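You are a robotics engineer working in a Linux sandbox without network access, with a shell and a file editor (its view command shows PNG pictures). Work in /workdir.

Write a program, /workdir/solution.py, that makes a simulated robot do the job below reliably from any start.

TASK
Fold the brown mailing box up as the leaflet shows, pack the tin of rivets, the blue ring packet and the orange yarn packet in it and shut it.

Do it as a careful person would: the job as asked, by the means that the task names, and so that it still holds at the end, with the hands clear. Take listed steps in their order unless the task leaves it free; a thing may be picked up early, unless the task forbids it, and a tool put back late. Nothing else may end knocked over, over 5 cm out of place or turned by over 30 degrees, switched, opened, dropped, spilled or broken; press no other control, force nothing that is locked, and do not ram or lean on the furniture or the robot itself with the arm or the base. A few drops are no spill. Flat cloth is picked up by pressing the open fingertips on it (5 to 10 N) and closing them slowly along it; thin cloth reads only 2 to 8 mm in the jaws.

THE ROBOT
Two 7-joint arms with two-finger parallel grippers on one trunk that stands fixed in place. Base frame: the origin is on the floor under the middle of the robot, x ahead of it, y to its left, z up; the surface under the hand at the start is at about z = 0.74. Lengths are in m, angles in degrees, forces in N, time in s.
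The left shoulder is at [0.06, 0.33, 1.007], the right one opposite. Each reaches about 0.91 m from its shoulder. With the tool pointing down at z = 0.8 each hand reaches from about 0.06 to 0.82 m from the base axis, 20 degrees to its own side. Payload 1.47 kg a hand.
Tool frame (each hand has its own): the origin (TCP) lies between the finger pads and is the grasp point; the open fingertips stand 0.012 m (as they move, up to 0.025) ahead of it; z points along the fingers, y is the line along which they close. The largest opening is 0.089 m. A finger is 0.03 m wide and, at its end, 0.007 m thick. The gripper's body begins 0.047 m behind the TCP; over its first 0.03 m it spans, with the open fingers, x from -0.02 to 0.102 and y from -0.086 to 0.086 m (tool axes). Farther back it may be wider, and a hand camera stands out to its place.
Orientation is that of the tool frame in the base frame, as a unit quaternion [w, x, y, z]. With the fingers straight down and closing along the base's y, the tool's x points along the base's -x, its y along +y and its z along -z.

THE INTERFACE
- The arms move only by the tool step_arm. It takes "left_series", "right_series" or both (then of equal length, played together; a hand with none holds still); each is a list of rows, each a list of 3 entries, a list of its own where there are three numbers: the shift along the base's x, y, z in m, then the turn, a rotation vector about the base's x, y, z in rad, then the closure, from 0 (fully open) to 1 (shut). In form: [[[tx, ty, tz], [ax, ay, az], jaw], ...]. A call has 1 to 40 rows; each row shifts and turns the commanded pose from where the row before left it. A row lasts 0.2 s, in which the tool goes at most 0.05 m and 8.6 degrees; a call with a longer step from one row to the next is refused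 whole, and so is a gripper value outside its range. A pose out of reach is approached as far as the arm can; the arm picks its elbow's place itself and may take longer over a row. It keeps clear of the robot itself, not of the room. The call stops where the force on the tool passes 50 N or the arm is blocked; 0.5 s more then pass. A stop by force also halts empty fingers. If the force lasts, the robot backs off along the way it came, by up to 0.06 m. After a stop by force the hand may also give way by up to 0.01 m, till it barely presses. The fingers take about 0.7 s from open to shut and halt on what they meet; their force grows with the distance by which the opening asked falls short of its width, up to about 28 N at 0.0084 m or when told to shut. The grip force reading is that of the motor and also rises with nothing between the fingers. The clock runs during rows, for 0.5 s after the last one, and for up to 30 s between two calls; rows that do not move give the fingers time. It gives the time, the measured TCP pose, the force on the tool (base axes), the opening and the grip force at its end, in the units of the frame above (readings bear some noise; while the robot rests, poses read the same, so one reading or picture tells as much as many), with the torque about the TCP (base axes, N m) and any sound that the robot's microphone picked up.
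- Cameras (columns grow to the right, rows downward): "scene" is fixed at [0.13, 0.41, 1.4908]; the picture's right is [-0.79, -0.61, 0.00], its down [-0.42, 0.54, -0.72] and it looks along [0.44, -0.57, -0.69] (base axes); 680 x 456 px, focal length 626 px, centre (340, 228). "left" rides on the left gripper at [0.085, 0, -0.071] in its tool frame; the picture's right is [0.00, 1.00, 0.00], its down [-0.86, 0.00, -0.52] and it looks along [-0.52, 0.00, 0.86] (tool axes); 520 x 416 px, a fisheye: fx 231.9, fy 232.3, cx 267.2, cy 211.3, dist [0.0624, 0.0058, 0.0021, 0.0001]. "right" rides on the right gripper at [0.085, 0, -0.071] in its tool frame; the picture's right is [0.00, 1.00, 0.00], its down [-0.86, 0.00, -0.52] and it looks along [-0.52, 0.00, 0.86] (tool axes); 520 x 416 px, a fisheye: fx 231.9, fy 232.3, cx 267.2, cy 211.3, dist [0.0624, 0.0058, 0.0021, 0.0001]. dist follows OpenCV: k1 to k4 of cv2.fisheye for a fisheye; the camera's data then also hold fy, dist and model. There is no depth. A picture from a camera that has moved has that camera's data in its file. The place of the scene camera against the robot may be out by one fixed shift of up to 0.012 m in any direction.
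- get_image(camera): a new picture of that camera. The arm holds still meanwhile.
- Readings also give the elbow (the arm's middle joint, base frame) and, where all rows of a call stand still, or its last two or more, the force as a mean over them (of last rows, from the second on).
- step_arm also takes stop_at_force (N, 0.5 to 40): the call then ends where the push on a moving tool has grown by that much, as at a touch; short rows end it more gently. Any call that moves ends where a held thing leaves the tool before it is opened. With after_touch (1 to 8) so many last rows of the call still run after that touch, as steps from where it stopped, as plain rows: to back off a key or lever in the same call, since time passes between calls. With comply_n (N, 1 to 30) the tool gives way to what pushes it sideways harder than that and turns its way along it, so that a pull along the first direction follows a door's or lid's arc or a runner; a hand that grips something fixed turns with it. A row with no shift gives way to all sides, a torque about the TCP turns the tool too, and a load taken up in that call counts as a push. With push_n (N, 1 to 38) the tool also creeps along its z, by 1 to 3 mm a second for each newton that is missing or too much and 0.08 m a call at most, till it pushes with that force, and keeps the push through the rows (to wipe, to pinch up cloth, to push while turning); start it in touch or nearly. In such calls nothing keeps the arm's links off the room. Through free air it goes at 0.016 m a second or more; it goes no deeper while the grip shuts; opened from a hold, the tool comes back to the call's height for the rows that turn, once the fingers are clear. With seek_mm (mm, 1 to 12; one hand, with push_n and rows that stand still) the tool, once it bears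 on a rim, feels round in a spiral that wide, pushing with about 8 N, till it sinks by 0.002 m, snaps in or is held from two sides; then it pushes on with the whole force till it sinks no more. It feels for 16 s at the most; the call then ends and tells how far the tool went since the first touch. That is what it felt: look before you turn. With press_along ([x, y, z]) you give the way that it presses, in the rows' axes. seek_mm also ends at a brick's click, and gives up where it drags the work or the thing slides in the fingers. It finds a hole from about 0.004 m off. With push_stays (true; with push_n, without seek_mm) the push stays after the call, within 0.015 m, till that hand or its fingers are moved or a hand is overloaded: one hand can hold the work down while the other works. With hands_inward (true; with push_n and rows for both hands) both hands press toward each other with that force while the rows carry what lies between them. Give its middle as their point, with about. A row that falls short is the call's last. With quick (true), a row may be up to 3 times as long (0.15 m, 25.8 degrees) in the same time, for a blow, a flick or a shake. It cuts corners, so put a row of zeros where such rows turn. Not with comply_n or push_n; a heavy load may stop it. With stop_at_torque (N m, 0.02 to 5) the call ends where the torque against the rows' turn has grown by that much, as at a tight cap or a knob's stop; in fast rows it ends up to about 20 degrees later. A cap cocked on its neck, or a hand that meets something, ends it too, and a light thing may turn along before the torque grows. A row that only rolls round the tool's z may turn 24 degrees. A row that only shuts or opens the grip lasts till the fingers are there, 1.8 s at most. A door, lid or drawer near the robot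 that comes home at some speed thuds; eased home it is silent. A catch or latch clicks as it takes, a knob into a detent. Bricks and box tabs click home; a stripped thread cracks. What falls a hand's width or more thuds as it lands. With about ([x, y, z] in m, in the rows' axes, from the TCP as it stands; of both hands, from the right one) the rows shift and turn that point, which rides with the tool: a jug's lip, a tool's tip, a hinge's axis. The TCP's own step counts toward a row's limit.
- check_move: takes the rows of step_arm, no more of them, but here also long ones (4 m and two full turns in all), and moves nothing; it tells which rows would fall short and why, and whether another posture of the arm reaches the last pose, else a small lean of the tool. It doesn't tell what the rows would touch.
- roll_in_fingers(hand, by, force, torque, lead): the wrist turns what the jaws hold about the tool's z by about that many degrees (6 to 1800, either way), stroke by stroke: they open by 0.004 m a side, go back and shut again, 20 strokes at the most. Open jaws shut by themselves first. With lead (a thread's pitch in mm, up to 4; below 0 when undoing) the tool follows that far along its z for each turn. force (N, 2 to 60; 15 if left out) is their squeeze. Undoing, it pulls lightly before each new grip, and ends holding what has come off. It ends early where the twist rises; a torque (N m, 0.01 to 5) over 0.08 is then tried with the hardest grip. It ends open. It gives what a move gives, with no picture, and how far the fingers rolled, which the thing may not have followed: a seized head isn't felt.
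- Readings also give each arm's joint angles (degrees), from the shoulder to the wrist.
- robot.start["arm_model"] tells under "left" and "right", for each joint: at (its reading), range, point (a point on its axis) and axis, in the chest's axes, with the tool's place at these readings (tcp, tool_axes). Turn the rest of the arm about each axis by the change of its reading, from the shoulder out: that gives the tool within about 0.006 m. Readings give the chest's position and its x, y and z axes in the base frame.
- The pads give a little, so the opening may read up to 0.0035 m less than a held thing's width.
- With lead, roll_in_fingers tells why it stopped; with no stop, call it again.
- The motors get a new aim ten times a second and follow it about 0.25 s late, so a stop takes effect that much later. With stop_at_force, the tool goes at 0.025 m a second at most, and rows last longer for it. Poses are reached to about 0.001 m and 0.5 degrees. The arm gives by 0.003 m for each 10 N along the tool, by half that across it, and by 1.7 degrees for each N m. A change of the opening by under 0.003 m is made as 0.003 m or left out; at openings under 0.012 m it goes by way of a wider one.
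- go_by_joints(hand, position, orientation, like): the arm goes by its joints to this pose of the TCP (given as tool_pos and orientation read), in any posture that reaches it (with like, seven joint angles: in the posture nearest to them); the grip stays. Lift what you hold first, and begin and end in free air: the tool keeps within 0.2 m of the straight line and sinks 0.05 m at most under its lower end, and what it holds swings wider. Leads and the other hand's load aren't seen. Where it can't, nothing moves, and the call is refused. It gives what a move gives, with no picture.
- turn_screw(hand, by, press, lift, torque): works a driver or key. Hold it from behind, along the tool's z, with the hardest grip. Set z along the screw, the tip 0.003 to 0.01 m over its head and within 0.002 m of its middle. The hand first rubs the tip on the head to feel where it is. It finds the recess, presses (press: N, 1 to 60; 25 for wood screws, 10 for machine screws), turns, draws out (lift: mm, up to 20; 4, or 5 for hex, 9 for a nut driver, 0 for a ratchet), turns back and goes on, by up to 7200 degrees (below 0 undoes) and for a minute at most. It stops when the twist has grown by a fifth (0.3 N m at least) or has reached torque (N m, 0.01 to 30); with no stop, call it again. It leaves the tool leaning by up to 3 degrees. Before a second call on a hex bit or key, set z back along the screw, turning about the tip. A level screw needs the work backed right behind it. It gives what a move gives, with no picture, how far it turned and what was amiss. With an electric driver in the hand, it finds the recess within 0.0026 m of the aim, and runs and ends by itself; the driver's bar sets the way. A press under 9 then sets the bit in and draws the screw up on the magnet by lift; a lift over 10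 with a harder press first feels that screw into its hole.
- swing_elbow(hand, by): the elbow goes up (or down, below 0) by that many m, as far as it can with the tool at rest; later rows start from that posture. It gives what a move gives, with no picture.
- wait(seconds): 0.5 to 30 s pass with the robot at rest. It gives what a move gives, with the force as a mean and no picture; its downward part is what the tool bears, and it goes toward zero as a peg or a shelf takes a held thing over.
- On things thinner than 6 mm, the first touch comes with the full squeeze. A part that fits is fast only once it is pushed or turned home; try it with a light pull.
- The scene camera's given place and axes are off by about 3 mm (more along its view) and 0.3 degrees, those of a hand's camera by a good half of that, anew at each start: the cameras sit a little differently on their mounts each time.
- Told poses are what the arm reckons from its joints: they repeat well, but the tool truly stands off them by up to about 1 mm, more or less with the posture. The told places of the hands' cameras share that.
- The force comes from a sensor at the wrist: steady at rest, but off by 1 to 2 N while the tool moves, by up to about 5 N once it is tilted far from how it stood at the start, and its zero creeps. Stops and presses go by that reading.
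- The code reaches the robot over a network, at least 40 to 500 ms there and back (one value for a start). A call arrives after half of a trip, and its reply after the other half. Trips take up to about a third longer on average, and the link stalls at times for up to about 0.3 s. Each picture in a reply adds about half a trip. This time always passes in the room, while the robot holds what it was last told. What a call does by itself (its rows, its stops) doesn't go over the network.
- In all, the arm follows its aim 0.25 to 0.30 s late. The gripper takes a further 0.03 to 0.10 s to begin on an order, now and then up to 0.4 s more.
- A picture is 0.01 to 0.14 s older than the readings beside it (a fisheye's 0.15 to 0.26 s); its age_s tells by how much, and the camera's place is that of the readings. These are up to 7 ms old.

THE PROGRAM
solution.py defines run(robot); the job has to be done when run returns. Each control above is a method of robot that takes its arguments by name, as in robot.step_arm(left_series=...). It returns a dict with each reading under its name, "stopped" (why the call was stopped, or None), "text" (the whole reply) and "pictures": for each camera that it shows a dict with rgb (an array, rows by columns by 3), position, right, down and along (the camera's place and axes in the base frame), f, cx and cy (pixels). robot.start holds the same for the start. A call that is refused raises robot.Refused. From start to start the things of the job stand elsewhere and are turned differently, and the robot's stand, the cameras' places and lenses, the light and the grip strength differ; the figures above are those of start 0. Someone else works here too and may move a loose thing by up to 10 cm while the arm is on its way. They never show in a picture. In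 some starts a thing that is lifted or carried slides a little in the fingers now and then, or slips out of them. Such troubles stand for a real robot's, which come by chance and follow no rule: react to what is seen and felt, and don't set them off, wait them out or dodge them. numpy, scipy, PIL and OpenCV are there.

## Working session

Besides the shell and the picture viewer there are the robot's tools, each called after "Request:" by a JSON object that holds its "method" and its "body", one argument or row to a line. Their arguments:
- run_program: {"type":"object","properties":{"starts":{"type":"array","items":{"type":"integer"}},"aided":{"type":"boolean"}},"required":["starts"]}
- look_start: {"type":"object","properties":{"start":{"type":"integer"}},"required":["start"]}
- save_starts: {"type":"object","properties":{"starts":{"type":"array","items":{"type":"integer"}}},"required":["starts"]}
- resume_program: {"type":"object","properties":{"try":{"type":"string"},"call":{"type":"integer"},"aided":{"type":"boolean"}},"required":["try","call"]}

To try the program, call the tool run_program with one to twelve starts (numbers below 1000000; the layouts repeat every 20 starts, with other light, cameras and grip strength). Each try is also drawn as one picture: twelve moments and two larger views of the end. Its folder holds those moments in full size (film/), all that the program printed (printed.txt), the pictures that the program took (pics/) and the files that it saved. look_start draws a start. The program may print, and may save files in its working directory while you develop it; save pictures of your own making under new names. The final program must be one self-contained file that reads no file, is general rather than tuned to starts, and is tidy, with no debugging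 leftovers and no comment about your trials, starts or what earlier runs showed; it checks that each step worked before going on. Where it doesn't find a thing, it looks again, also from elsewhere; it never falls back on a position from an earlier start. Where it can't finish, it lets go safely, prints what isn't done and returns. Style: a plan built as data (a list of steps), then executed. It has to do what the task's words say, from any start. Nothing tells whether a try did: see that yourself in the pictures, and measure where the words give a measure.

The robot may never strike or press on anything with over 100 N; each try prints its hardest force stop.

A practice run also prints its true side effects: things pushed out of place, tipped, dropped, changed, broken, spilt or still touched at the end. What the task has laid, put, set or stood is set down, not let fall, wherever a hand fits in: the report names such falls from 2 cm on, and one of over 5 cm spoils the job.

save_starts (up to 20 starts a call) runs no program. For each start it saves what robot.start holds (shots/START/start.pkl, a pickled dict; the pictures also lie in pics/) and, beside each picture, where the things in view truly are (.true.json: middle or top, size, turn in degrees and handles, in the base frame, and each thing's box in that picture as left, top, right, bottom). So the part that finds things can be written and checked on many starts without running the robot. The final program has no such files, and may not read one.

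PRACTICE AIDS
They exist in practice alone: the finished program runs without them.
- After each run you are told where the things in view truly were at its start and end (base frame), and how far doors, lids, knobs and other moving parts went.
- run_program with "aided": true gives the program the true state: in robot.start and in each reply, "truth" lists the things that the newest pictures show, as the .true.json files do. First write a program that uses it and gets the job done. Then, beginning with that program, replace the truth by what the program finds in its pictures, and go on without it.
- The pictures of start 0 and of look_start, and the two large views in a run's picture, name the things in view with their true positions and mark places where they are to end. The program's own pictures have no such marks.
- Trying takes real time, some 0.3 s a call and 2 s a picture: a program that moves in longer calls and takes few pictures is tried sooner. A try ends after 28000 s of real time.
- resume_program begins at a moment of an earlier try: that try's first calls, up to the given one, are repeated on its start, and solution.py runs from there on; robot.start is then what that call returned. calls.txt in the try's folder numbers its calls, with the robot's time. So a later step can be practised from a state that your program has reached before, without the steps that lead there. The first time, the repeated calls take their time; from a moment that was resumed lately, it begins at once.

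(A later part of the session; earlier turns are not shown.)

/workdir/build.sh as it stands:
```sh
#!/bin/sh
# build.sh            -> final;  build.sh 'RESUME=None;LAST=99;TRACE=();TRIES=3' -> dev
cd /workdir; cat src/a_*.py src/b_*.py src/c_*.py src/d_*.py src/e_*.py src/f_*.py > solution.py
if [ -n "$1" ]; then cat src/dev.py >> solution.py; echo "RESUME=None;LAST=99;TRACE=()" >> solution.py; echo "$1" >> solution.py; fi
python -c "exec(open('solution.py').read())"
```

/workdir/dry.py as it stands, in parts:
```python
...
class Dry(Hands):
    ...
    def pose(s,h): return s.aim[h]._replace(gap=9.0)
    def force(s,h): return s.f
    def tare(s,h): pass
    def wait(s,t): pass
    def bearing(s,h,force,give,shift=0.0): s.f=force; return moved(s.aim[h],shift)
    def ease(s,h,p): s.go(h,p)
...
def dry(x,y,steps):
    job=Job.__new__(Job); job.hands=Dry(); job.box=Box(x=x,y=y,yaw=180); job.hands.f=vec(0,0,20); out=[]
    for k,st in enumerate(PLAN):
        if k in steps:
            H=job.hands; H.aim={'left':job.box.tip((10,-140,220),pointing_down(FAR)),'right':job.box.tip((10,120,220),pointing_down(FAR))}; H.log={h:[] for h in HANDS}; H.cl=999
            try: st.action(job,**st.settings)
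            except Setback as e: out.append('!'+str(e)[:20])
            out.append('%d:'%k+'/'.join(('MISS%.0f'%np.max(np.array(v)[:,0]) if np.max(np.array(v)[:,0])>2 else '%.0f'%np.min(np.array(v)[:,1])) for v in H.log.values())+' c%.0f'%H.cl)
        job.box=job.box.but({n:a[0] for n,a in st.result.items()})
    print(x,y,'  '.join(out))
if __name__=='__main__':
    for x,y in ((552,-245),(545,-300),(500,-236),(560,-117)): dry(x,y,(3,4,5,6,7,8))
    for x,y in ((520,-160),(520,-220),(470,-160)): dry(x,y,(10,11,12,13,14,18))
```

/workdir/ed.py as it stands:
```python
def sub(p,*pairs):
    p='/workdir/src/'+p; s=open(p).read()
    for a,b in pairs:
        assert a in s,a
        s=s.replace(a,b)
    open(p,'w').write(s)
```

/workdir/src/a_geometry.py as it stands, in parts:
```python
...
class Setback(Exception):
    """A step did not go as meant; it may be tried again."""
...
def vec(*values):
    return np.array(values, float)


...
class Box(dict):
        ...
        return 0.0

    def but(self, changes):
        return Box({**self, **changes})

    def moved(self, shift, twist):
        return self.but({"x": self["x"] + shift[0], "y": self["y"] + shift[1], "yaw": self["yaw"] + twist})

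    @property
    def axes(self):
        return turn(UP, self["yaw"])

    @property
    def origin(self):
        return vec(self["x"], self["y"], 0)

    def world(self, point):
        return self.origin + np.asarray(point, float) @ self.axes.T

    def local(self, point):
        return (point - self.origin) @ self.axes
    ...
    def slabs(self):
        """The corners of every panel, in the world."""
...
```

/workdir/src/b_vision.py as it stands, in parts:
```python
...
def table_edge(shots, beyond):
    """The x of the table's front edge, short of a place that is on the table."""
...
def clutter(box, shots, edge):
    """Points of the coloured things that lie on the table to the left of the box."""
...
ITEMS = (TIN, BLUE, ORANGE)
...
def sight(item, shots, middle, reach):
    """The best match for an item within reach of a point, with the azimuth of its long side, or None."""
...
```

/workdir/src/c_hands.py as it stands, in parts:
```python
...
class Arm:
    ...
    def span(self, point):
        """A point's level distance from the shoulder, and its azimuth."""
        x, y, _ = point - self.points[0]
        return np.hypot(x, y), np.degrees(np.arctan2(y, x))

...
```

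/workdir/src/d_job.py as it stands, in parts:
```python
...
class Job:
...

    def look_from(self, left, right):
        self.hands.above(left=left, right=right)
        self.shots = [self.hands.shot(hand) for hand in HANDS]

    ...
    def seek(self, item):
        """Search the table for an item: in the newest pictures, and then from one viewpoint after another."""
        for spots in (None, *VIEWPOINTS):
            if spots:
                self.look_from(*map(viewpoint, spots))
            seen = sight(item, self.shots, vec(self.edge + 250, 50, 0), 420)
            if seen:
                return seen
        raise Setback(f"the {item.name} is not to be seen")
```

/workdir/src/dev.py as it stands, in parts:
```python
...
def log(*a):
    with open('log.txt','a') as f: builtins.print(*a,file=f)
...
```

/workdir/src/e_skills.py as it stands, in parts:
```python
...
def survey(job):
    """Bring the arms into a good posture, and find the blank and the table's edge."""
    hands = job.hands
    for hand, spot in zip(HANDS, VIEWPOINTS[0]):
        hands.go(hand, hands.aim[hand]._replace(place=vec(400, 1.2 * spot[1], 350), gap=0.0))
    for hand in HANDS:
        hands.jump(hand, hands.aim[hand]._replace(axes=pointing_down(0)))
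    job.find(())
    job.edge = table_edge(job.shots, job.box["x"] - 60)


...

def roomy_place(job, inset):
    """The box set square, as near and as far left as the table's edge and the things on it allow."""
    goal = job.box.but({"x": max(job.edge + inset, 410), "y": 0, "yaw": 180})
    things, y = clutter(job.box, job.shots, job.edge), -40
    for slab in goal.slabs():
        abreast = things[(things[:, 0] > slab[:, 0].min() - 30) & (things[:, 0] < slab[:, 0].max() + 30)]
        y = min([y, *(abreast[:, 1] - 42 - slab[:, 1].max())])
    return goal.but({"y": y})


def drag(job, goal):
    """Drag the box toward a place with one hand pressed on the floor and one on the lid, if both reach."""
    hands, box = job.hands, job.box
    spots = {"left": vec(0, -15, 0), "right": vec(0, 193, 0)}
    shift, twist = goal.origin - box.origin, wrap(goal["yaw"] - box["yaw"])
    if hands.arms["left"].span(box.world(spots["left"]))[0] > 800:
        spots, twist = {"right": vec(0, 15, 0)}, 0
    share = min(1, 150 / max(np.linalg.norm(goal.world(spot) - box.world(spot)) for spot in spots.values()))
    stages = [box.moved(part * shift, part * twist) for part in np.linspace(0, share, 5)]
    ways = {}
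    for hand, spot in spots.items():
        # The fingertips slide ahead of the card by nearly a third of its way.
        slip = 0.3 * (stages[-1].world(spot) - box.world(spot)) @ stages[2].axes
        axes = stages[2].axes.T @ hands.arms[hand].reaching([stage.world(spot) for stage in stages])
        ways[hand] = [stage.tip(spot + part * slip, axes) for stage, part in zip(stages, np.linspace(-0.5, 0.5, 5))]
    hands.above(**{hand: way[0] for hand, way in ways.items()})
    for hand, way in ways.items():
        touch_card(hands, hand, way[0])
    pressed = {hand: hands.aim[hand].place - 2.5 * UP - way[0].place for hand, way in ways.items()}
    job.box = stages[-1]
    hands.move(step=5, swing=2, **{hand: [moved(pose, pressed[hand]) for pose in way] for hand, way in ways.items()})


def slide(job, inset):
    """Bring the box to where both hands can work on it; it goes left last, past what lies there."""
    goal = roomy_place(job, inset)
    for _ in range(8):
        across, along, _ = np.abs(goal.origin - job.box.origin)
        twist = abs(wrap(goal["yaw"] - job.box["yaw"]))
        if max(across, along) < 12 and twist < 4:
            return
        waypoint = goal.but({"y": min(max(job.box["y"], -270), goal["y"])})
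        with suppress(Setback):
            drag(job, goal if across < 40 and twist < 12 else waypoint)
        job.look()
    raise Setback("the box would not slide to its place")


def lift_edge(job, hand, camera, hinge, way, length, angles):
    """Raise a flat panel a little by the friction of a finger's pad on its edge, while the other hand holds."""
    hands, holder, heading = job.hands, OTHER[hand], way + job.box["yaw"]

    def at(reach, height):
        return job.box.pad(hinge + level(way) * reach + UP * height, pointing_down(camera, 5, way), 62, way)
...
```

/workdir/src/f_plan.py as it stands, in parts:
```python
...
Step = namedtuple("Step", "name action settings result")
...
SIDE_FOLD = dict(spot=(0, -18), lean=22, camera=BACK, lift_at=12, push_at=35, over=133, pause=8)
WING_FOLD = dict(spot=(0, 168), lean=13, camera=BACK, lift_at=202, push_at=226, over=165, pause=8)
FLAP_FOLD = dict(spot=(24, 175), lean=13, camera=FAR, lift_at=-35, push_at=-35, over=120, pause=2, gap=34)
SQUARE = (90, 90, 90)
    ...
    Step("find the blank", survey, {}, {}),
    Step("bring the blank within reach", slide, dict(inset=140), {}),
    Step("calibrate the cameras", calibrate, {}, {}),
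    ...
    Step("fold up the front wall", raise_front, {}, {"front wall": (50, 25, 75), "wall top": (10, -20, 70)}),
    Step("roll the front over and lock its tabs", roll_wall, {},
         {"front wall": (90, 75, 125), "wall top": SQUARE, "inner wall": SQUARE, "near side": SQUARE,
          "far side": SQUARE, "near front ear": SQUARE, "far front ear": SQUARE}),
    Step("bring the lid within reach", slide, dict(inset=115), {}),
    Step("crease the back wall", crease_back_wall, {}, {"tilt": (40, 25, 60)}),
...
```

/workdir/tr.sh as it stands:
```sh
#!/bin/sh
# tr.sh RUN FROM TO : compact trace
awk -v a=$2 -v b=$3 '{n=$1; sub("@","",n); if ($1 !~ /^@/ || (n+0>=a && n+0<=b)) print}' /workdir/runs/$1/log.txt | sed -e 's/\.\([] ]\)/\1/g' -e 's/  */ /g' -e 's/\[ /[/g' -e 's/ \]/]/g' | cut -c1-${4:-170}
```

```bash
cd /workdir && python - <<'E'
from ed import sub
s=open('src/e_skills.py').read()
a=s.index('def roomy_place'); b=s.index('def drag(')
s=s[:a]+'''def roomy_place(job, inset, margin, y):
    """The box set square near the table's edge, at this y or as far left as the things on the table allow."""
    goal = job.box.but({"x": max(job.edge + inset, 420), "y": 0, "yaw": 180})
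    items = filter(None, (sight(item, job.shots, job.middle, 420) for item in ITEMS))
    things = np.vstack([clutter(job.box, job.shots, job.edge) - (0, margin), *(seen.place[:2] - (0, 75) for seen in items)])
    for slab in goal.slabs():
        abreast = things[(things[:, 0] > slab[:, 0].min() - 30) & (things[:, 0] < slab[:, 0].max() + 30)]
        y = min([y, *(abreast[:, 1] - slab[:, 1].max())])
    return goal.but({"y": y})


'''+s[b:]
open('src/e_skills.py','w').write(s)
sub('e_skills.py',
('''def slide(job, inset):
    """Bring the box to where both hands can work on it; it goes left last, past what lies there."""
    goal = roomy_place(job, inset)
''','''def slide(job, inset, margin, y):
    """Bring the box to where both hands can work on it; it goes left last, past what lies there."""
    goal = roomy_place(job, inset, margin, y)
'''),
('''    raise Setback("the box would not slide to its place")
''','''    raise Setback("the box would not slide to its place")


def bring_near(job, spot, reach, y):
    """Slide the box left if a spot of it is too far from the left shoulder."""
    if job.hands.arms["left"].span(job.box.world((*spot, 0)))[0] > reach:
        slide(job, 115, 18, y)
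'''),
('''    job.edge = table_edge(job.shots, job.box["x"] - 60)
''','''    job.edge = table_edge(job.shots, job.box["x"] - 60)
'''))
sub('d_job.py',
('''    def look_from(self''','''    @property
    def middle(self):
        return vec(self.edge + 250, 50, 0)

    def look_from(self'''),
("vec(self.edge + 250, 50, 0), 420)","self.middle, 420)"))
sub('f_plan.py',
("slide, dict(inset=140), {})","slide, dict(inset=140, margin=35, y=-130), {})"),
('''    Step("roll the front''','''    Step("bring the front within reach", bring_near, dict(spot=(-45, -73), reach=685, y=-130), {}),
    Step("roll the front'''),
("slide, dict(inset=115), {})","bring_near, dict(spot=(0, 168), reach=735, y=-90), {})"),
("spot=(0, 168), lean=13","spot=(0, 168), lean=17"),("spot=(24, 175), lean=13","spot=(24, 175), lean=17"))
s=open('dry.py').read()
s=s.replace("def force(s,h): return s.f","def force(s,h): return s.f.get(h,vec(0,0,20))").replace("s.f=force;","s.f[h]=force;").replace("job.hands.f=vec(0,0,20)","job.hands.f={}").replace("H.cl=999\n","H.cl=999; H.f={}\n")
s=s.replace("return moved(s.aim[h],shift)","return moved(s.aim[h],shift)")
s=s[:s.index("if __name__")]+'''if __name__=='__main__':
    from multiprocessing import Pool
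    Pool(6).starmap(dry,[(552,-241,(3,4,5,6,7)),(522,-180,(9,)),(500,-200,(9,)),(430,-130,(3,4,5,6,7,9)),(522,-130,(11,12,13,14,15,19)),(470,-125,(11,12,13,14,15,19))])
'''
open('dry.py','w').write(s)
E
./build.sh; time python dry.py; nproc
```

```text
500 -200 9:70/123 c12
522 -180 9:69/118 c12
470 -125 11:67/125 c70  12:51/127 c14  13:51/97 c14  14:57/121 c23  15:90/127 c146  19:106/125 c96
522 -130 11:43/115 c70  12:37/117 c14  13:37/80 c14  14:41/109 c23  15:76/117 c146  19:94/114 c96
552 -241 3:52/112 c23  4:52/61 c23  5:52/84 c53  6:41/107 c73  7:52/107 c15
430 -130 3:109/134 c23  4:109/98 c23  5:109/114 c53  6:85/132 c70  7:111/132 c15  9:103/134 c12
2
real	0m52.414s
user	1m35.133s
sys	0m0.239s
```

```bash
cd /workdir
./build.sh 'TRIES=2;TRACE=(7,9);SPLIT=False;SHOW=["near side","front wall","wall top","inner wall","tilt"]'
cat > sum.sh <<'E'
#!/bin/sh
# sum.sh N : only troubles and the last step of the last N runs
for d in $(ls -d /workdir/runs/*|sort -V|tail -${1:-1}); do echo "== $(basename $d)"; grep -v -e mount -e '^   @' -e 'click, click' -e 'left the tool' $d/log.txt | awk '/^[0-9]+ /{last=$0; if(p){print; last=""}; p=0; next} /^END|^GAVE/{if(last)print last; print; next} {print; p=1}' | sed -e 's/ j4.*|/ |/' -e 's/  */ /g' -e 's/(the readings are.*//' | cut -c1-${2:-200}; done
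E
chmod +x sum.sh
```

```text
(no output)
```

Request:
{"method": "run_program", "body": {
  "starts": [0,3,4,7,8,9,17],
  "aided": true
}}

```text
start 0: the program ran to its end; ended at 475 s after 224 calls; force stops 0; side effects: spares box is still touched; spares box front is still touched; spares box inner is still touched; picture: runs/054_start0/film.png
truly, at the start (base frame, m): brown mailing box middle [0.569, -0.113, 0.741], turned 158.0 degrees; tin of rivets middle [0.588, 0.152, 0.754], turned -38.0 degrees; brown mailing box inside top [0.568, -0.114, 0.743], turned 158.0 degrees; blue ring packet middle [0.638, 0.215, 0.754], turned -38.0 degrees; orange yarn packet middle [0.686, 0.276, 0.754], turned -38.0 degrees; brown mailing box right back ear middle [0.441, -0.167, 0.741], turned to 0.0 degrees (shut 90.0, open 0.0); brown mailing box back wall middle [0.532, -0.205, 0.741], turned to -0.0 degrees (shut 90.0, open 0.0); brown mailing box right lid wing middle [0.413, -0.262, 0.741], turned to 0.0 degrees (shut 90.0, open 0.0); brown mailing box right side middle [0.477, -0.076, 0.741], turned to 0.0 degrees (shut 90.0, open 0.0); brown mailing box lid middle [0.497, -0.292, 0.741], turned to 0.0 degrees (shut 90.0, open 0.0); small picking board middle [0.638, 0.215, 0.743], turned -38.0 degrees; brown mailing box left back ear middle [0.624, -0.241, 0.741], turned to 0.0 degrees (shut 90.0, open 0.0); brown mailing box left lid wing middle [0.579, -0.328, 0.741], turned to 0.0 degrees (shut 90.0, open 0.0); brown mailing box lid flap middle [0.464, -0.375, 0.741], turned to 0.0 degrees (shut 90.0, open 0.0); brown mailing box right front ear middle [0.515, 0.019, 0.741], turned to -0.0 degrees (shut 90.0, open 0.0); brown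 mailing box left side middle [0.661, -0.149, 0.741], turned to -0.0 degrees (shut 90.0, open 0.0)
truly, at the end (base frame, m): brown mailing box middle [0.519, 0.247, 1.017], turned 180.0 degrees; tin of rivets middle [0.588, 0.152, 0.754], turned -38.0 degrees; brown mailing box inside top [0.518, 0.245, 1.019], turned 180.0 degrees; blue ring packet middle [0.638, 0.215, 0.754], turned -38.0 degrees; orange yarn packet middle [0.686, 0.276, 0.754], turned -38.0 degrees; brown mailing box left front ear middle [0.561, 0.32, 1.051], turned to 90.0 degrees (shut 90.0, open 0.0); brown mailing box inner wall middle [0.513, 0.317, 1.043], turned to 119.7 degrees (shut 90.0, open 0.0); brown mailing box front wall middle [0.514, 0.323, 1.04], turned to 90.5 degrees (shut 90.0, open 0.0); brown mailing box wall top middle [0.509, 0.32, 1.063], turned to 59.7 degrees (shut 90.0, open 0.0); brown mailing box left side middle [0.589, 0.247, 1.055], turned to 87.9 degrees (shut 90.0, open 0.0); brown mailing box lid flap middle [0.521, -0.035, 1.003], turned to 0.1 degrees (shut 90.0, open 0.0); brown mailing box right side middle [0.438, 0.247, 1.023], turned to 87.9 degrees (shut 90.0, open 0.0); brown mailing box left back ear middle [0.564, 0.173, 1.051], turned to 89.0 degrees (shut 90.0, open 0.0); brown mailing box left lid wing middle [0.607, 0.051, 1.028], turned to 0.1 degrees (shut 90.0, open 0.0); brown mailing box lid middle [0.52, 0.054, 1.009], turned to -1.3 degrees (shut 90.0, open 0.0); brown mailing box right back ear middle [0.463, 0.173, 1.029], turned to 88.5 degrees (shut 90.0, open 0.0)
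truly, parts that move: brown mailing box right back ear turns from 90 (shut) to 0 (open) degrees: 0 at the start, 0 to 153.3 on the way, 88.5 at the end; brown mailing box back wall turns from 90 (shut) to 0 (open) degrees: -0 at the start, -2.7 to 0.3 on the way, -2.7 at the end; brown mailing box right lid wing turns from 90 (shut) to 0 (open) degrees: 0 at the start, 0 to 0.2 on the way, 0.1 at the end; brown mailing box right side turns from 90 (shut) to 0 (open) degrees: 0 at the start, 0 to 125.1 on the way, 87.9 at the end; brown mailing box lid turns from 90 (shut) to 0 (open) degrees: 0 at the start, -1.3 to 0.1 on the way, -1.3 at the end; brown mailing box left back ear turns from 90 (shut) to 0 (open) degrees: 0 at the start, 0 to 151.3 on the way, 89 at the end; brown mailing box left lid wing turns from 90 (shut) to 0 (open) degrees: 0 at the start, 0 to 0.2 on the way, 0.1 at the end; brown mailing box lid flap turns from 90 (shut) to 0 (open) degrees: 0 at the start, 0 to 0.1 on the way, 0.1 at the end

start 3: the program ran to its end; ended at 446 s after 241 calls; force stops 0; side effects: spares box front is still touched; spares box inner is still touched; picture: runs/054_start3/film.png
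truly, at the start (base frame, m): brown mailing box middle [0.424, -0.256, 0.741], turned -177.0 degrees; tin of rivets middle [0.501, 0.041, 0.754], turned -88.0 degrees; brown mailing box inside top [0.424, -0.258, 0.743], turned -177.0 degrees; blue ring packet middle [0.581, 0.045, 0.754], turned -88.0 degrees; orange yarn packet middle [0.659, 0.048, 0.754], turned -88.0 degrees; small picking board middle [0.581, 0.045, 0.743], turned -88.0 degrees; brown mailing box inner wall middle [0.416, -0.106, 0.741], turned to 0.0 degrees (shut 90.0, open 0.0); brown mailing box wall top middle [0.417, -0.131, 0.741], turned to -0.0 degrees (shut 90.0, open 0.0); red club t-shirt middle [0.511, 0.328, 0.77], its own corners (two of the hem, then the upper outer ends) [[0.477, 0.312, 0.747], [0.504, 0.31, 0.741], [0.569, 0.242, 0.741], [0.483, 0.428, 0.741]], the middle of its top edge [0.554, 0.354, 0.741], 21% lying open; brown mailing box left front ear middle [0.517, -0.15, 0.741], turned to -0.0 degrees (shut 90.0, open 0.0); brown mailing box front wall middle [0.418, -0.157, 0.741], turned to -0.0 degrees (shut 90.0, open 0.0); brown mailing box right side middle [0.325, -0.262, 0.741], turned to -0.0 degrees (shut 90.0, open 0.0); brown mailing box back wall middle [0.429, -0.356, 0.741], turned to -0.0 degrees (shut 90.0, open 0.0); brown mailing box right front ear middle [0.319, -0.16, 0.741], turned to -0.0 degrees (shut 90.0, open 0.0); brown mailing box right back ear middle [0.33, -0.36, 0.741], turned to 0.0 degrees (shut 90.0, open 0.0); brown mailing box left side middle [0.523, -0.251, 0.741], turned to -0.0 degrees (shut 90.0, open 0.0)
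truly, at the end (base frame, m): brown mailing box middle [0.429, -0.193, 0.779], turned -180.0 degrees; tin of rivets middle [0.501, 0.041, 0.754], turned -88.0 degrees; brown mailing box inside top [0.429, -0.195, 0.781], turned -180.0 degrees; blue ring packet middle [0.581, 0.045, 0.754], turned -88.0 degrees; orange yarn packet middle [0.659, 0.048, 0.754], turned -88.0 degrees; brown mailing box left front ear middle [0.474, -0.123, 0.819], turned to 89.3 degrees (shut 90.0, open 0.0); brown mailing box wall top middle [0.423, -0.125, 0.837], turned to 52.0 degrees (shut 90.0, open 0.0); brown mailing box inner wall middle [0.424, -0.139, 0.819], turned to 91.2 degrees (shut 90.0, open 0.0); brown mailing box front wall middle [0.425, -0.119, 0.813], turned to 87.6 degrees (shut 90.0, open 0.0); brown mailing box right front ear middle [0.375, -0.124, 0.809], turned to 89.3 degrees (shut 90.0, open 0.0); brown mailing box left side middle [0.504, -0.196, 0.809], turned to 85.9 degrees (shut 90.0, open 0.0); brown mailing box right side middle [0.349, -0.197, 0.794], turned to 85.9 degrees (shut 90.0, open 0.0); brown mailing box left back ear middle [0.481, -0.273, 0.797], turned to 78.4 degrees (shut 90.0, open 0.0); brown mailing box right back ear middle [0.375, -0.276, 0.786], turned to 75.2 degrees (shut 90.0, open 0.0); brown mailing box back wall middle [0.431, -0.291, 0.766], turned to 1.5 degrees (shut 90.0, open 0.0); small picking board middle [0.581, 0.045, 0.743], turned -88.0 degrees
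truly, parts that move: brown mailing box inner wall turns from 90 (shut) to 0 (open) degrees: 0 at the start, 0 to 123 on the way, 91.2 at the end; brown mailing box wall top turns from 90 (shut) to 0 (open) degrees: -0 at the start, -0 to 80 on the way, 52 at the end; brown mailing box left front ear turns from 90 (shut) to 0 (open) degrees: -0 at the start, -0 to 138.3 on the way, 89.3 at the end; brown mailing box front wall turns from 90 (shut) to 0 (open) degrees: -0 at the start, -0.2 to 90.6 on the way, 87.6 at the end; brown mailing box right side turns from 90 (shut) to 0 (open) degrees: -0 at the start, -0 to 126.7 on the way, 85.9 at the end; brown mailing box back wall turns from 90 (shut) to 0 (open) degrees: -0 at the start, -0.8 to 1.5 on the way, 1.5 at the end; brown mailing box right front ear turns from 90 (shut) to 0 (open) degrees: -0 at the start, -0 to 136.7 on the way, 89.3 at the end; brown mailing box right back ear turns from 90 (shut) to 0 (open) degrees: 0 at the start, 0 to 152.3 on the way, 75.2 at the end

start 4: the program ran to its end; ended at 984 s after 482 calls; force stops 0; side effects: none; picture: runs/054_start4/film.png
truly, at the start (base frame, m): brown mailing box middle [0.665, -0.262, 0.741], turned -173.0 degrees; tin of rivets middle [0.517, 0.032, 0.754], turned -40.0 degrees; brown mailing box inside top [0.665, -0.263, 0.743], turned -173.0 degrees; blue ring packet middle [0.569, 0.093, 0.754], turned -40.0 degrees; orange yarn packet middle [0.619, 0.153, 0.754], turned -40.0 degrees; small picking board middle [0.569, 0.093, 0.743], turned -40.0 degrees; brown mailing box right front ear middle [0.553, -0.174, 0.741], turned to -0.0 degrees (shut 90.0, open 0.0); brown mailing box right side middle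 [0.566, -0.275, 0.741], turned to -0.0 degrees (shut 90.0, open 0.0); brown mailing box right back ear middle [0.579, -0.372, 0.741], turned to 0.0 degrees (shut 90.0, open 0.0); brown mailing box front wall middle [0.652, -0.163, 0.741], turned to -0.0 degrees (shut 90.0, open 0.0); brown mailing box inner wall middle [0.645, -0.112, 0.741], turned to 0.0 degrees (shut 90.0, open 0.0); brown mailing box wall top middle [0.648, -0.138, 0.741], turned to -0.0 degrees (shut 90.0, open 0.0); red club t-shirt middle [0.661, 0.428, 0.77], its own corners (two of the hem, then the upper outer ends) [[0.627, 0.413, 0.747], [0.654, 0.41, 0.741], [0.719, 0.342, 0.741], [0.633, 0.528, 0.741]], the middle of its top edge [0.703, 0.454, 0.741], 21% lying open; brown mailing box right lid wing middle [0.602, -0.468, 0.741], turned to 0.0 degrees (shut 90.0, open 0.0); brown mailing box back wall middle [0.677, -0.36, 0.741], turned to -0.0 degrees (shut 90.0, open 0.0)
truly, at the end (base frame, m): brown mailing box middle [0.531, -0.123, 0.741], turned -180.0 degrees; brown mailing box inside top [0.531, -0.125, 0.743], turned -180.0 degrees; brown mailing box wall top middle [0.53, -0.05, 0.787], turned to 81.3 degrees (shut 90.0, open 0.0); brown mailing box back wall middle [0.532, -0.2, 0.764], turned to 90.3 degrees (shut 90.0, open 0.0); brown mailing box lid middle [0.531, -0.128, 0.786], turned to 89.8 degrees (shut 90.0, open 0.0); brown mailing box lid flap middle [0.53, -0.057, 0.768], turned to 90.4 degrees (shut 90.0, open 0.0); brown mailing box front wall middle [0.53, -0.046, 0.764], turned to 89.4 degrees (shut 90.0, open 0.0); brown mailing box inner wall middle [0.53, -0.053, 0.765], turned to 97.7 degrees (shut 90.0, open 0.0); brown mailing box left back ear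 middle [0.583, -0.196, 0.764], turned to 89.8 degrees (shut 90.0, open 0.0); brown mailing box left front ear middle [0.579, -0.049, 0.764], turned to 89.6 degrees (shut 90.0, open 0.0); brown mailing box right lid wing middle [0.461, -0.126, 0.769], turned to 97.9 degrees (shut 90.0, open 0.0); brown mailing box left lid wing middle [0.601, -0.125, 0.769], turned to 95.3 degrees (shut 90.0, open 0.0); small picking board middle [0.568, 0.093, 0.743], turned -40.0 degrees; brown mailing box right side middle [0.454, -0.124, 0.764], turned to 89.1 degrees (shut 90.0, open 0.0); brown mailing box left side middle [0.608, -0.123, 0.764], turned to 89.1 degrees (shut 90.0, open 0.0)
truly, parts that move: brown mailing box right front ear turns from 90 (shut) to 0 (open) degrees: -0 at the start, -0 to 135.5 on the way, 89.6 at the end; brown mailing box right side turns from 90 (shut) to 0 (open) degrees: -0 at the start, -0 to 127.5 on the way, 89.1 at the end; brown mailing box right back ear turns from 90 (shut) to 0 (open) degrees: 0 at the start, 0 to 153.7 on the way, 89.8 at the end; brown mailing box front wall turns from 90 (shut) to 0 (open) degrees: -0 at the start, -0.2 to 90.6 on the way, 89.4 at the end; brown mailing box inner wall turns from 90 (shut) to 0 (open) degrees: 0 at the start, 0 to 119.8 on the way, 97.7 at the end; brown mailing box wall top turns from 90 (shut) to 0 (open) degrees: -0 at the start, -0 to 82 on the way, 81.3 at the end; brown mailing box right lid wing turns from 90 (shut) to 0 (open) degrees: 0 at the start, 0 to 164.5 on the way, 97.9 at the end; brown mailing box back wall turns from 90 (shut) to 0 (open) degrees: -0 at the start, -1.2 to 90.9 on the way, 90.3 at the end

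start 7: the program ran to its end; ended at 753 s after 418 calls; force stops 0; side effects: none; picture: runs/054_start7/film.png
truly, at the start (base frame, m): brown mailing box middle [0.41, -0.202, 0.741], turned 147.0 degrees; tin of rivets middle [0.501, 0.096, 0.754], turned 36.0 degrees; brown mailing box inside top [0.41, -0.204, 0.743], turned 147.0 degrees; blue ring packet middle [0.454, 0.16, 0.754], turned 36.0 degrees; orange yarn packet middle [0.407, 0.223, 0.754], turned 36.0 degrees; brown mailing box front wall middle [0.464, -0.119, 0.741], turned to -0.0 degrees (shut 90.0, open 0.0); brown mailing box left side middle [0.494, -0.256, 0.741], turned to -0.0 degrees (shut 90.0, open 0.0); brown mailing box right side middle [0.327, -0.149, 0.741], turned to 0.0 degrees (shut 90.0, open 0.0); brown mailing box wall top middle [0.478, -0.097, 0.741], turned to -0.0 degrees (shut 90.0, open 0.0); brown mailing box back wall middle [0.357, -0.286, 0.741], turned to -0.0 degrees (shut 90.0, open 0.0); brown mailing box left front ear middle [0.549, -0.17, 0.741], turned to -0.0 degrees (shut 90.0, open 0.0); brown mailing box right front ear middle [0.382, -0.063, 0.741], turned to -0.0 degrees (shut 90.0, open 0.0); brown mailing box inner wall middle [0.492, -0.076, 0.741], turned to 0.0 degrees (shut 90.0, open 0.0); brown mailing box left back ear middle [0.441, -0.339, 0.741], turned to 0.0 degrees (shut 90.0, open 0.0); brown mailing box right back ear middle [0.274, -0.232, 0.741], turned to 0.0 degrees (shut 90.0, open 0.0); small picking board middle [0.454, 0.16, 0.743], turned 36.0 degrees
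truly, at the end (base frame, m): brown mailing box middle [0.426, -0.092, 0.741], turned 180.0 degrees; brown mailing box inside top [0.426, -0.094, 0.743], turned 180.0 degrees; brown mailing box wall top middle [0.427, -0.019, 0.787], turned to 82.9 degrees (shut 90.0, open 0.0); brown mailing box back wall middle [0.426, -0.169, 0.764], turned to 89.8 degrees (shut 90.0, open 0.0); brown mailing box lid middle [0.426, -0.098, 0.786], turned to 90.5 degrees (shut 90.0, open 0.0); brown mailing box lid flap middle [0.427, -0.026, 0.768], turned to 89.6 degrees (shut 90.0, open 0.0); brown mailing box front wall middle [0.427, -0.016, 0.764], turned to 89.4 degrees (shut 90.0, open 0.0); brown mailing box inner wall middle [0.427, -0.023, 0.765], turned to 96.1 degrees (shut 90.0, open 0.0); brown mailing box left back ear middle [0.477, -0.166, 0.764], turned to 89.5 degrees (shut 90.0, open 0.0); brown mailing box left front ear middle [0.475, -0.019, 0.764], turned to 89.6 degrees (shut 90.0, open 0.0); brown mailing box right lid wing middle [0.356, -0.094, 0.769], turned to 96.3 degrees (shut 90.0, open 0.0); brown mailing box left lid wing middle [0.497, -0.095, 0.769], turned to 95.6 degrees (shut 90.0, open 0.0); brown mailing box right side middle [0.35, -0.092, 0.764], turned to 89.1 degrees (shut 90.0, open 0.0); brown mailing box left side middle [0.503, -0.093, 0.764], turned to 89.1 degrees (shut 90.0, open 0.0); small picking board middle [0.453, 0.161, 0.743], turned 36.0 degrees; box folding leaflet middle [0.698, -0.215, 0.873], turned -84.0 degrees
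truly, parts that move: brown mailing box front wall turns from 90 (shut) to 0 (open) degrees: -0 at the start, -0.2 to 90.6 on the way, 89.4 at the end; brown mailing box left side turns from 90 (shut) to 0 (open) degrees: -0 at the start, -0 to 127.1 on the way, 89.1 at the end; brown mailing box right side turns from 90 (shut) to 0 (open) degrees: 0 at the start, 0 to 125.9 on the way, 89.1 at the end; brown mailing box wall top turns from 90 (shut) to 0 (open) degrees: -0 at the start, -0 to 83.9 on the way, 82.9 at the end; brown mailing box back wall turns from 90 (shut) to 0 (open) degrees: -0 at the start, -1.4 to 91.4 on the way, 89.8 at the end; brown mailing box left front ear turns from 90 (shut) to 0 (open) degrees: -0 at the start, -0 to 138 on the way, 89.6 at the end; brown mailing box right front ear turns from 90 (shut) to 0 (open) degrees: -0 at the start, -0 to 137.2 on the way, 89.6 at the end; brown mailing box inner wall turns from 90 (shut) to 0 (open) degrees: 0 at the start, 0 to 116.1 on the way, 96.1 at the end

start 8: the program ran to its end; ended at 493 s after 251 calls; force stops 0; side effects: none; picture: runs/054_start8/film.png
truly, at the start (base frame, m): brown mailing box middle [0.619, -0.349, 0.741], turned -176.0 degrees; tin of rivets middle [0.646, 0.077, 0.754], turned 95.0 degrees; brown mailing box inside top [0.619, -0.351, 0.743], turned -176.0 degrees; blue ring packet middle [0.567, 0.071, 0.754], turned 95.0 degrees; orange yarn packet middle [0.489, 0.064, 0.754], turned 95.0 degrees; brown mailing box right front ear middle [0.513, -0.254, 0.741], turned to -0.0 degrees (shut 90.0, open 0.0); small picking board middle [0.567, 0.071, 0.743], turned 95.0 degrees; brown mailing box right side middle [0.52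, -0.356, 0.741], turned to -0.0 degrees (shut 90.0, open 0.0); brown mailing box right back ear middle [0.527, -0.454, 0.741], turned to 0.0 degrees (shut 90.0, open 0.0); brown mailing box front wall middle [0.612, -0.25, 0.741], turned to -0.0 degrees (shut 90.0, open 0.0); brown mailing box wall top middle [0.611, -0.224, 0.741], turned to -0.0 degrees (shut 90.0, open 0.0); brown mailing box inner wall middle [0.609, -0.199, 0.741], turned to 0.0 degrees (shut 90.0, open 0.0); brown mailing box back wall middle [0.625, -0.448, 0.741], turned to -0.0 degrees (shut 90.0, open 0.0); red club t-shirt middle [0.611, 0.328, 0.77], its own corners (two of the hem, then the upper outer ends) [[0.577, 0.312, 0.747], [0.604, 0.31, 0.741], [0.669, 0.242, 0.741], [0.583, 0.428, 0.741]], the middle of its top edge [0.654, 0.354, 0.741], 21% lying open; brown mailing box right lid wing middle [0.543, -0.551, 0.741], turned to 0.0 degrees (shut 90.0, open 0.0); brown mailing box left front ear middle [0.711, -0.241, 0.741], turned to -0.0 degrees (shut 90.0, open 0.0)
truly, at the end (base frame, m): brown mailing box middle [0.505, -0.184, 0.742], turned -177.0 degrees; tin of rivets middle [0.646, 0.077, 0.754], turned 95.0 degrees; brown mailing box inside top [0.505, -0.186, 0.743], turned -177.0 degrees; blue ring packet middle [0.567, 0.071, 0.754], turned 95.0 degrees; orange yarn packet middle [0.489, 0.064, 0.754], turned 95.0 degrees; brown mailing box inner wall middle [0.5, -0.101, 0.792], turned to 66.6 degrees (shut 90.0, open 0.0); brown mailing box left front ear middle [0.554, -0.104, 0.77], turned to 82.1 degrees (shut 90.0, open 0.0); brown mailing box wall top middle [0.499, -0.08, 0.78], turned to 40.0 degrees (shut 90.0, open 0.0); brown mailing box front wall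 middle [0.5, -0.094, 0.759], turned to 51.9 degrees (shut 90.0, open 0.0); brown mailing box right front ear middle [0.447, -0.11, 0.769], turned to 81.1 degrees (shut 90.0, open 0.0); brown mailing box left side middle [0.586, -0.18, 0.764], turned to 77.7 degrees (shut 90.0, open 0.0); brown mailing box right side middle [0.424, -0.189, 0.764], turned to 78.2 degrees (shut 90.0, open 0.0); brown mailing box left back ear middle [0.566, -0.255, 0.769], turned to 87.0 degrees (shut 90.0, open 0.0); brown mailing box right back ear middle [0.454, -0.262, 0.769], turned to 87.4 degrees (shut 90.0, open 0.0); small picking board middle [0.567, 0.071, 0.743], turned 95.0 degrees; brown mailing box back wall middle [0.511, -0.283, 0.742], turned to -0.0 degrees (shut 90.0, open 0.0)
truly, parts that move: brown mailing box right front ear turns from 90 (shut) to 0 (open) degrees: -0 at the start, -0 to 134.6 on the way, 81.1 at the end; brown mailing box right side turns from 90 (shut) to 0 (open) degrees: -0 at the start, -0 to 125.5 on the way, 78.2 at the end; brown mailing box right back ear turns from 90 (shut) to 0 (open) degrees: 0 at the start, 0 to 152.9 on the way, 87.4 at the end; brown mailing box front wall turns from 90 (shut) to 0 (open) degrees: -0 at the start, -0.2 to 90.6 on the way, 51.9 at the end; brown mailing box wall top turns from 90 (shut) to 0 (open) degrees: -0 at the start, -0 to 86.8 on the way, 40 at the end; brown mailing box inner wall turns from 90 (shut) to 0 (open) degrees: 0 at the start, 0 to 123.6 on the way, 66.6 at the end; brown mailing box back wall turns from 90 (shut) to 0 (open) degrees: -0 at the start, -0.9 to 2.3 on the way, -0 at the end; brown mailing box right lid wing turns from 90 (shut) to 0 (open) degrees: 0 at the start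, 0 to 0.2 on the way, 0.2 at the end

start 9: the program ran to its end; ended at 774 s after 412 calls; force stops 0; side effects: none; picture: runs/054_start9/film.png
truly, at the start (base frame, m): brown mailing box middle [0.402, -0.054, 0.741], turned 178.0 degrees; tin of rivets middle [0.366, 0.262, 0.754], turned -78.0 degrees; brown mailing box inside top [0.402, -0.056, 0.743], turned 178.0 degrees; blue ring packet middle [0.444, 0.278, 0.754], turned -78.0 degrees; orange yarn packet middle [0.521, 0.294, 0.754], turned -78.0 degrees; brown mailing box left side middle [0.501, -0.058, 0.741], turned to 0.0 degrees (shut 90.0, open 0.0); brown mailing box left front ear middle [0.504, 0.044, 0.741], turned to -0.0 degrees (shut 90.0, open 0.0); brown mailing box front wall middle [0.405, 0.045, 0.741], turned to -0.0 degrees (shut 90.0, open 0.0); brown mailing box wall top middle [0.406, 0.071, 0.741], turned to -0.0 degrees (shut 90.0, open 0.0); brown mailing box inner wall middle [0.407, 0.096, 0.741], turned to 0.0 degrees (shut 90.0, open 0.0); box folding leaflet middle [0.702, -0.088, 0.873], turned -94.0 degrees; brown mailing box left back ear middle [0.497, -0.157, 0.741], turned to 0.0 degrees (shut 90.0, open 0.0); small picking board middle [0.444, 0.278, 0.743], turned -78.0 degrees; brown mailing box back wall middle [0.398, -0.154, 0.741], turned to -0.0 degrees (shut 90.0, open 0.0); brown mailing box right side middle [0.303, -0.051, 0.741], turned to 0.0 degrees (shut 90.0, open 0.0); brown mailing box right front ear middle [0.306, 0.051, 0.741], turned to -0.0 degrees (shut 90.0, open 0.0)
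truly, at the end (base frame, m): brown mailing box middle [0.427, -0.135, 0.741], turned -178.0 degrees; brown mailing box inside top [0.427, -0.137, 0.743], turned -178.0 degrees; brown mailing box wall top middle [0.425, -0.062, 0.787], turned to 81.6 degrees (shut 90.0, open 0.0); brown mailing box back wall middle [0.429, -0.212, 0.764], turned to 89.8 degrees (shut 90.0, open 0.0); brown mailing box lid flap middle [0.425, -0.069, 0.769], turned to 90.0 degrees (shut 90.0, open 0.0); brown mailing box front wall middle [0.425, -0.058, 0.764], turned to 89.4 degrees (shut 90.0, open 0.0); brown mailing box lid middle [0.427, -0.14, 0.787], turned to 90.1 degrees (shut 90.0, open 0.0); brown mailing box inner wall middle [0.425, -0.065, 0.765], turned to 97.4 degrees (shut 90.0, open 0.0); brown mailing box left back ear middle [0.481, -0.207, 0.764], turned to 89.5 degrees (shut 90.0, open 0.0); brown mailing box left front ear middle [0.473, -0.06, 0.764], turned to 89.6 degrees (shut 90.0, open 0.0); brown mailing box right lid wing middle [0.357, -0.139, 0.77], turned to 96.8 degrees (shut 90.0, open 0.0); brown mailing box left lid wing middle [0.497, -0.135, 0.77], turned to 95.7 degrees (shut 90.0, open 0.0); brown mailing box right side middle [0.35, -0.138, 0.764], turned to 89.0 degrees (shut 90.0, open 0.0); brown mailing box left side middle [0.504, -0.133, 0.764], turned to 89.0 degrees (shut 90.0, open 0.0); box folding leaflet middle [0.702, -0.088, 0.873], turned -94.0 degrees; small picking board middle [0.445, 0.278, 0.743], turned -78.0 degrees
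truly, parts that move: brown mailing box left side turns from 90 (shut) to 0 (open) degrees: 0 at the start, 0 to 127.3 on the way, 89 at the end; brown mailing box left front ear turns from 90 (shut) to 0 (open) degrees: -0 at the start, -0 to 135.5 on the way, 89.6 at the end; brown mailing box front wall turns from 90 (shut) to 0 (open) degrees: -0 at the start, -0.2 to 90.6 on the way, 89.4 at the end; brown mailing box wall top turns from 90 (shut) to 0 (open) degrees: -0 at the start, -0 to 82.4 on the way, 81.6 at the end; brown mailing box inner wall turns from 90 (shut) to 0 (open) degrees: 0 at the start, 0 to 115.5 on the way, 97.4 at the end; brown mailing box left back ear turns from 90 (shut) to 0 (open) degrees: 0 at the start, 0 to 152.2 on the way, 89.5 at the end; brown mailing box back wall turns from 90 (shut) to 0 (open) degrees: -0 at the start, -1.5 to 91 on the way, 89.8 at the end; brown mailing box right side turns from 90 (shut) to 0 (open) degrees: 0 at the start, 0 to 125.7 on the way, 89 at the end

start 17: the program ran to its end; ended at 848 s after 401 calls; force stops 0; side effects: none; picture: runs/054_start17/film.png
truly, at the start (base frame, m): brown mailing box middle [0.561, -0.275, 0.741], turned -159.0 degrees; tin of rivets middle [0.52, 0.025, 0.754], turned -8.0 degrees; brown mailing box inside top [0.561, -0.277, 0.743], turned -159.0 degrees; blue ring packet middle [0.531, 0.104, 0.754], turned -8.0 degrees; orange yarn packet middle [0.541, 0.182, 0.754], turned -8.0 degrees; brown mailing box right side middle [0.468, -0.311, 0.741], turned to -0.0 degrees (shut 90.0, open 0.0); brown mailing box right front ear middle [0.431, -0.216, 0.741], turned to -0.0 degrees (shut 90.0, open 0.0); brown mailing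 box front wall middle [0.525, -0.183, 0.741], turned to -0.0 degrees (shut 90.0, open 0.0); brown mailing box right back ear middle [0.504, -0.403, 0.741], turned to 0.0 degrees (shut 90.0, open 0.0); brown mailing box wall top middle [0.515, -0.159, 0.741], turned to -0.0 degrees (shut 90.0, open 0.0); brown mailing box back wall middle [0.597, -0.368, 0.741], turned to -0.0 degrees (shut 90.0, open 0.0); brown mailing box inner wall middle [0.506, -0.135, 0.741], turned to 0.0 degrees (shut 90.0, open 0.0); small picking board middle [0.531, 0.104, 0.743], turned -8.0 degrees; brown mailing box left side middle [0.653, -0.239, 0.741], turned to -0.0 degrees (shut 90.0, open 0.0); brown mailing box left front ear middle [0.616, -0.144, 0.741], turned to -0.0 degrees (shut 90.0, open 0.0); brown mailing box right lid wing middle [0.549, -0.49, 0.741], turned to 0.0 degrees (shut 90.0, open 0.0)
truly, at the end (base frame, m): brown mailing box middle [0.486, -0.13, 0.741], turned 180.0 degrees; tin of rivets middle [0.525, -0.154, 0.751], turned -90.0 degrees; brown mailing box inside top [0.486, -0.132, 0.743], turned 180.0 degrees; blue ring packet middle [0.456, -0.151, 0.751], turned -89.0 degrees; orange yarn packet middle [0.541, 0.182, 0.754], turned -8.0 degrees; brown mailing box lid flap middle [0.486, -0.342, 0.883], turned to 66.8 degrees (shut 90.0, open 0.0); brown mailing box lid middle [0.486, -0.294, 0.819], turned to 0.1 degrees (shut 90.0, open 0.0); small picking board middle [0.531, 0.104, 0.743], turned -8.0 degrees; brown mailing box left lid wing middle [0.557, -0.285, 0.833], turned to 93.8 degrees (shut 90.0, open 0.0); brown mailing box right lid wing middle [0.415, -0.285, 0.833], turned to 95.3 degrees (shut 90.0, open 0.0); brown mailing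 box back wall middle [0.486, -0.224, 0.756], turned to 41.3 degrees (shut 90.0, open 0.0); brown mailing box wall top middle [0.486, -0.057, 0.787], turned to 81.6 degrees (shut 90.0, open 0.0); brown mailing box left back ear middle [0.537, -0.204, 0.764], turned to 88.3 degrees (shut 90.0, open 0.0); brown mailing box right back ear middle [0.434, -0.204, 0.764], turned to 88.6 degrees (shut 90.0, open 0.0); brown mailing box left front ear middle [0.534, -0.057, 0.765], turned to 89.6 degrees (shut 90.0, open 0.0); brown mailing box front wall middle [0.486, -0.053, 0.764], turned to 89.4 degrees (shut 90.0, open 0.0)
truly, parts that move: brown mailing box right side turns from 90 (shut) to 0 (open) degrees: -0 at the start, -0 to 123.9 on the way, 88.7 at the end; brown mailing box right front ear turns from 90 (shut) to 0 (open) degrees: -0 at the start, -0 to 137.4 on the way, 89.6 at the end; brown mailing box front wall turns from 90 (shut) to 0 (open) degrees: -0 at the start, -0.2 to 90.6 on the way, 89.4 at the end; brown mailing box right back ear turns from 90 (shut) to 0 (open) degrees: 0 at the start, 0 to 152.4 on the way, 88.6 at the end; brown mailing box wall top turns from 90 (shut) to 0 (open) degrees: -0 at the start, -0 to 82.6 on the way, 81.6 at the end; brown mailing box back wall turns from 90 (shut) to 0 (open) degrees: -0 at the start, -1 to 91.3 on the way, 41.3 at the end; brown mailing box inner wall turns from 90 (shut) to 0 (open) degrees: 0 at the start, 0 to 117.8 on the way, 97.4 at the end; brown mailing box left side turns from 90 (shut) to 0 (open) degrees: -0 at the start, -0 to 124.8 on the way, 88.7 at the end
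```

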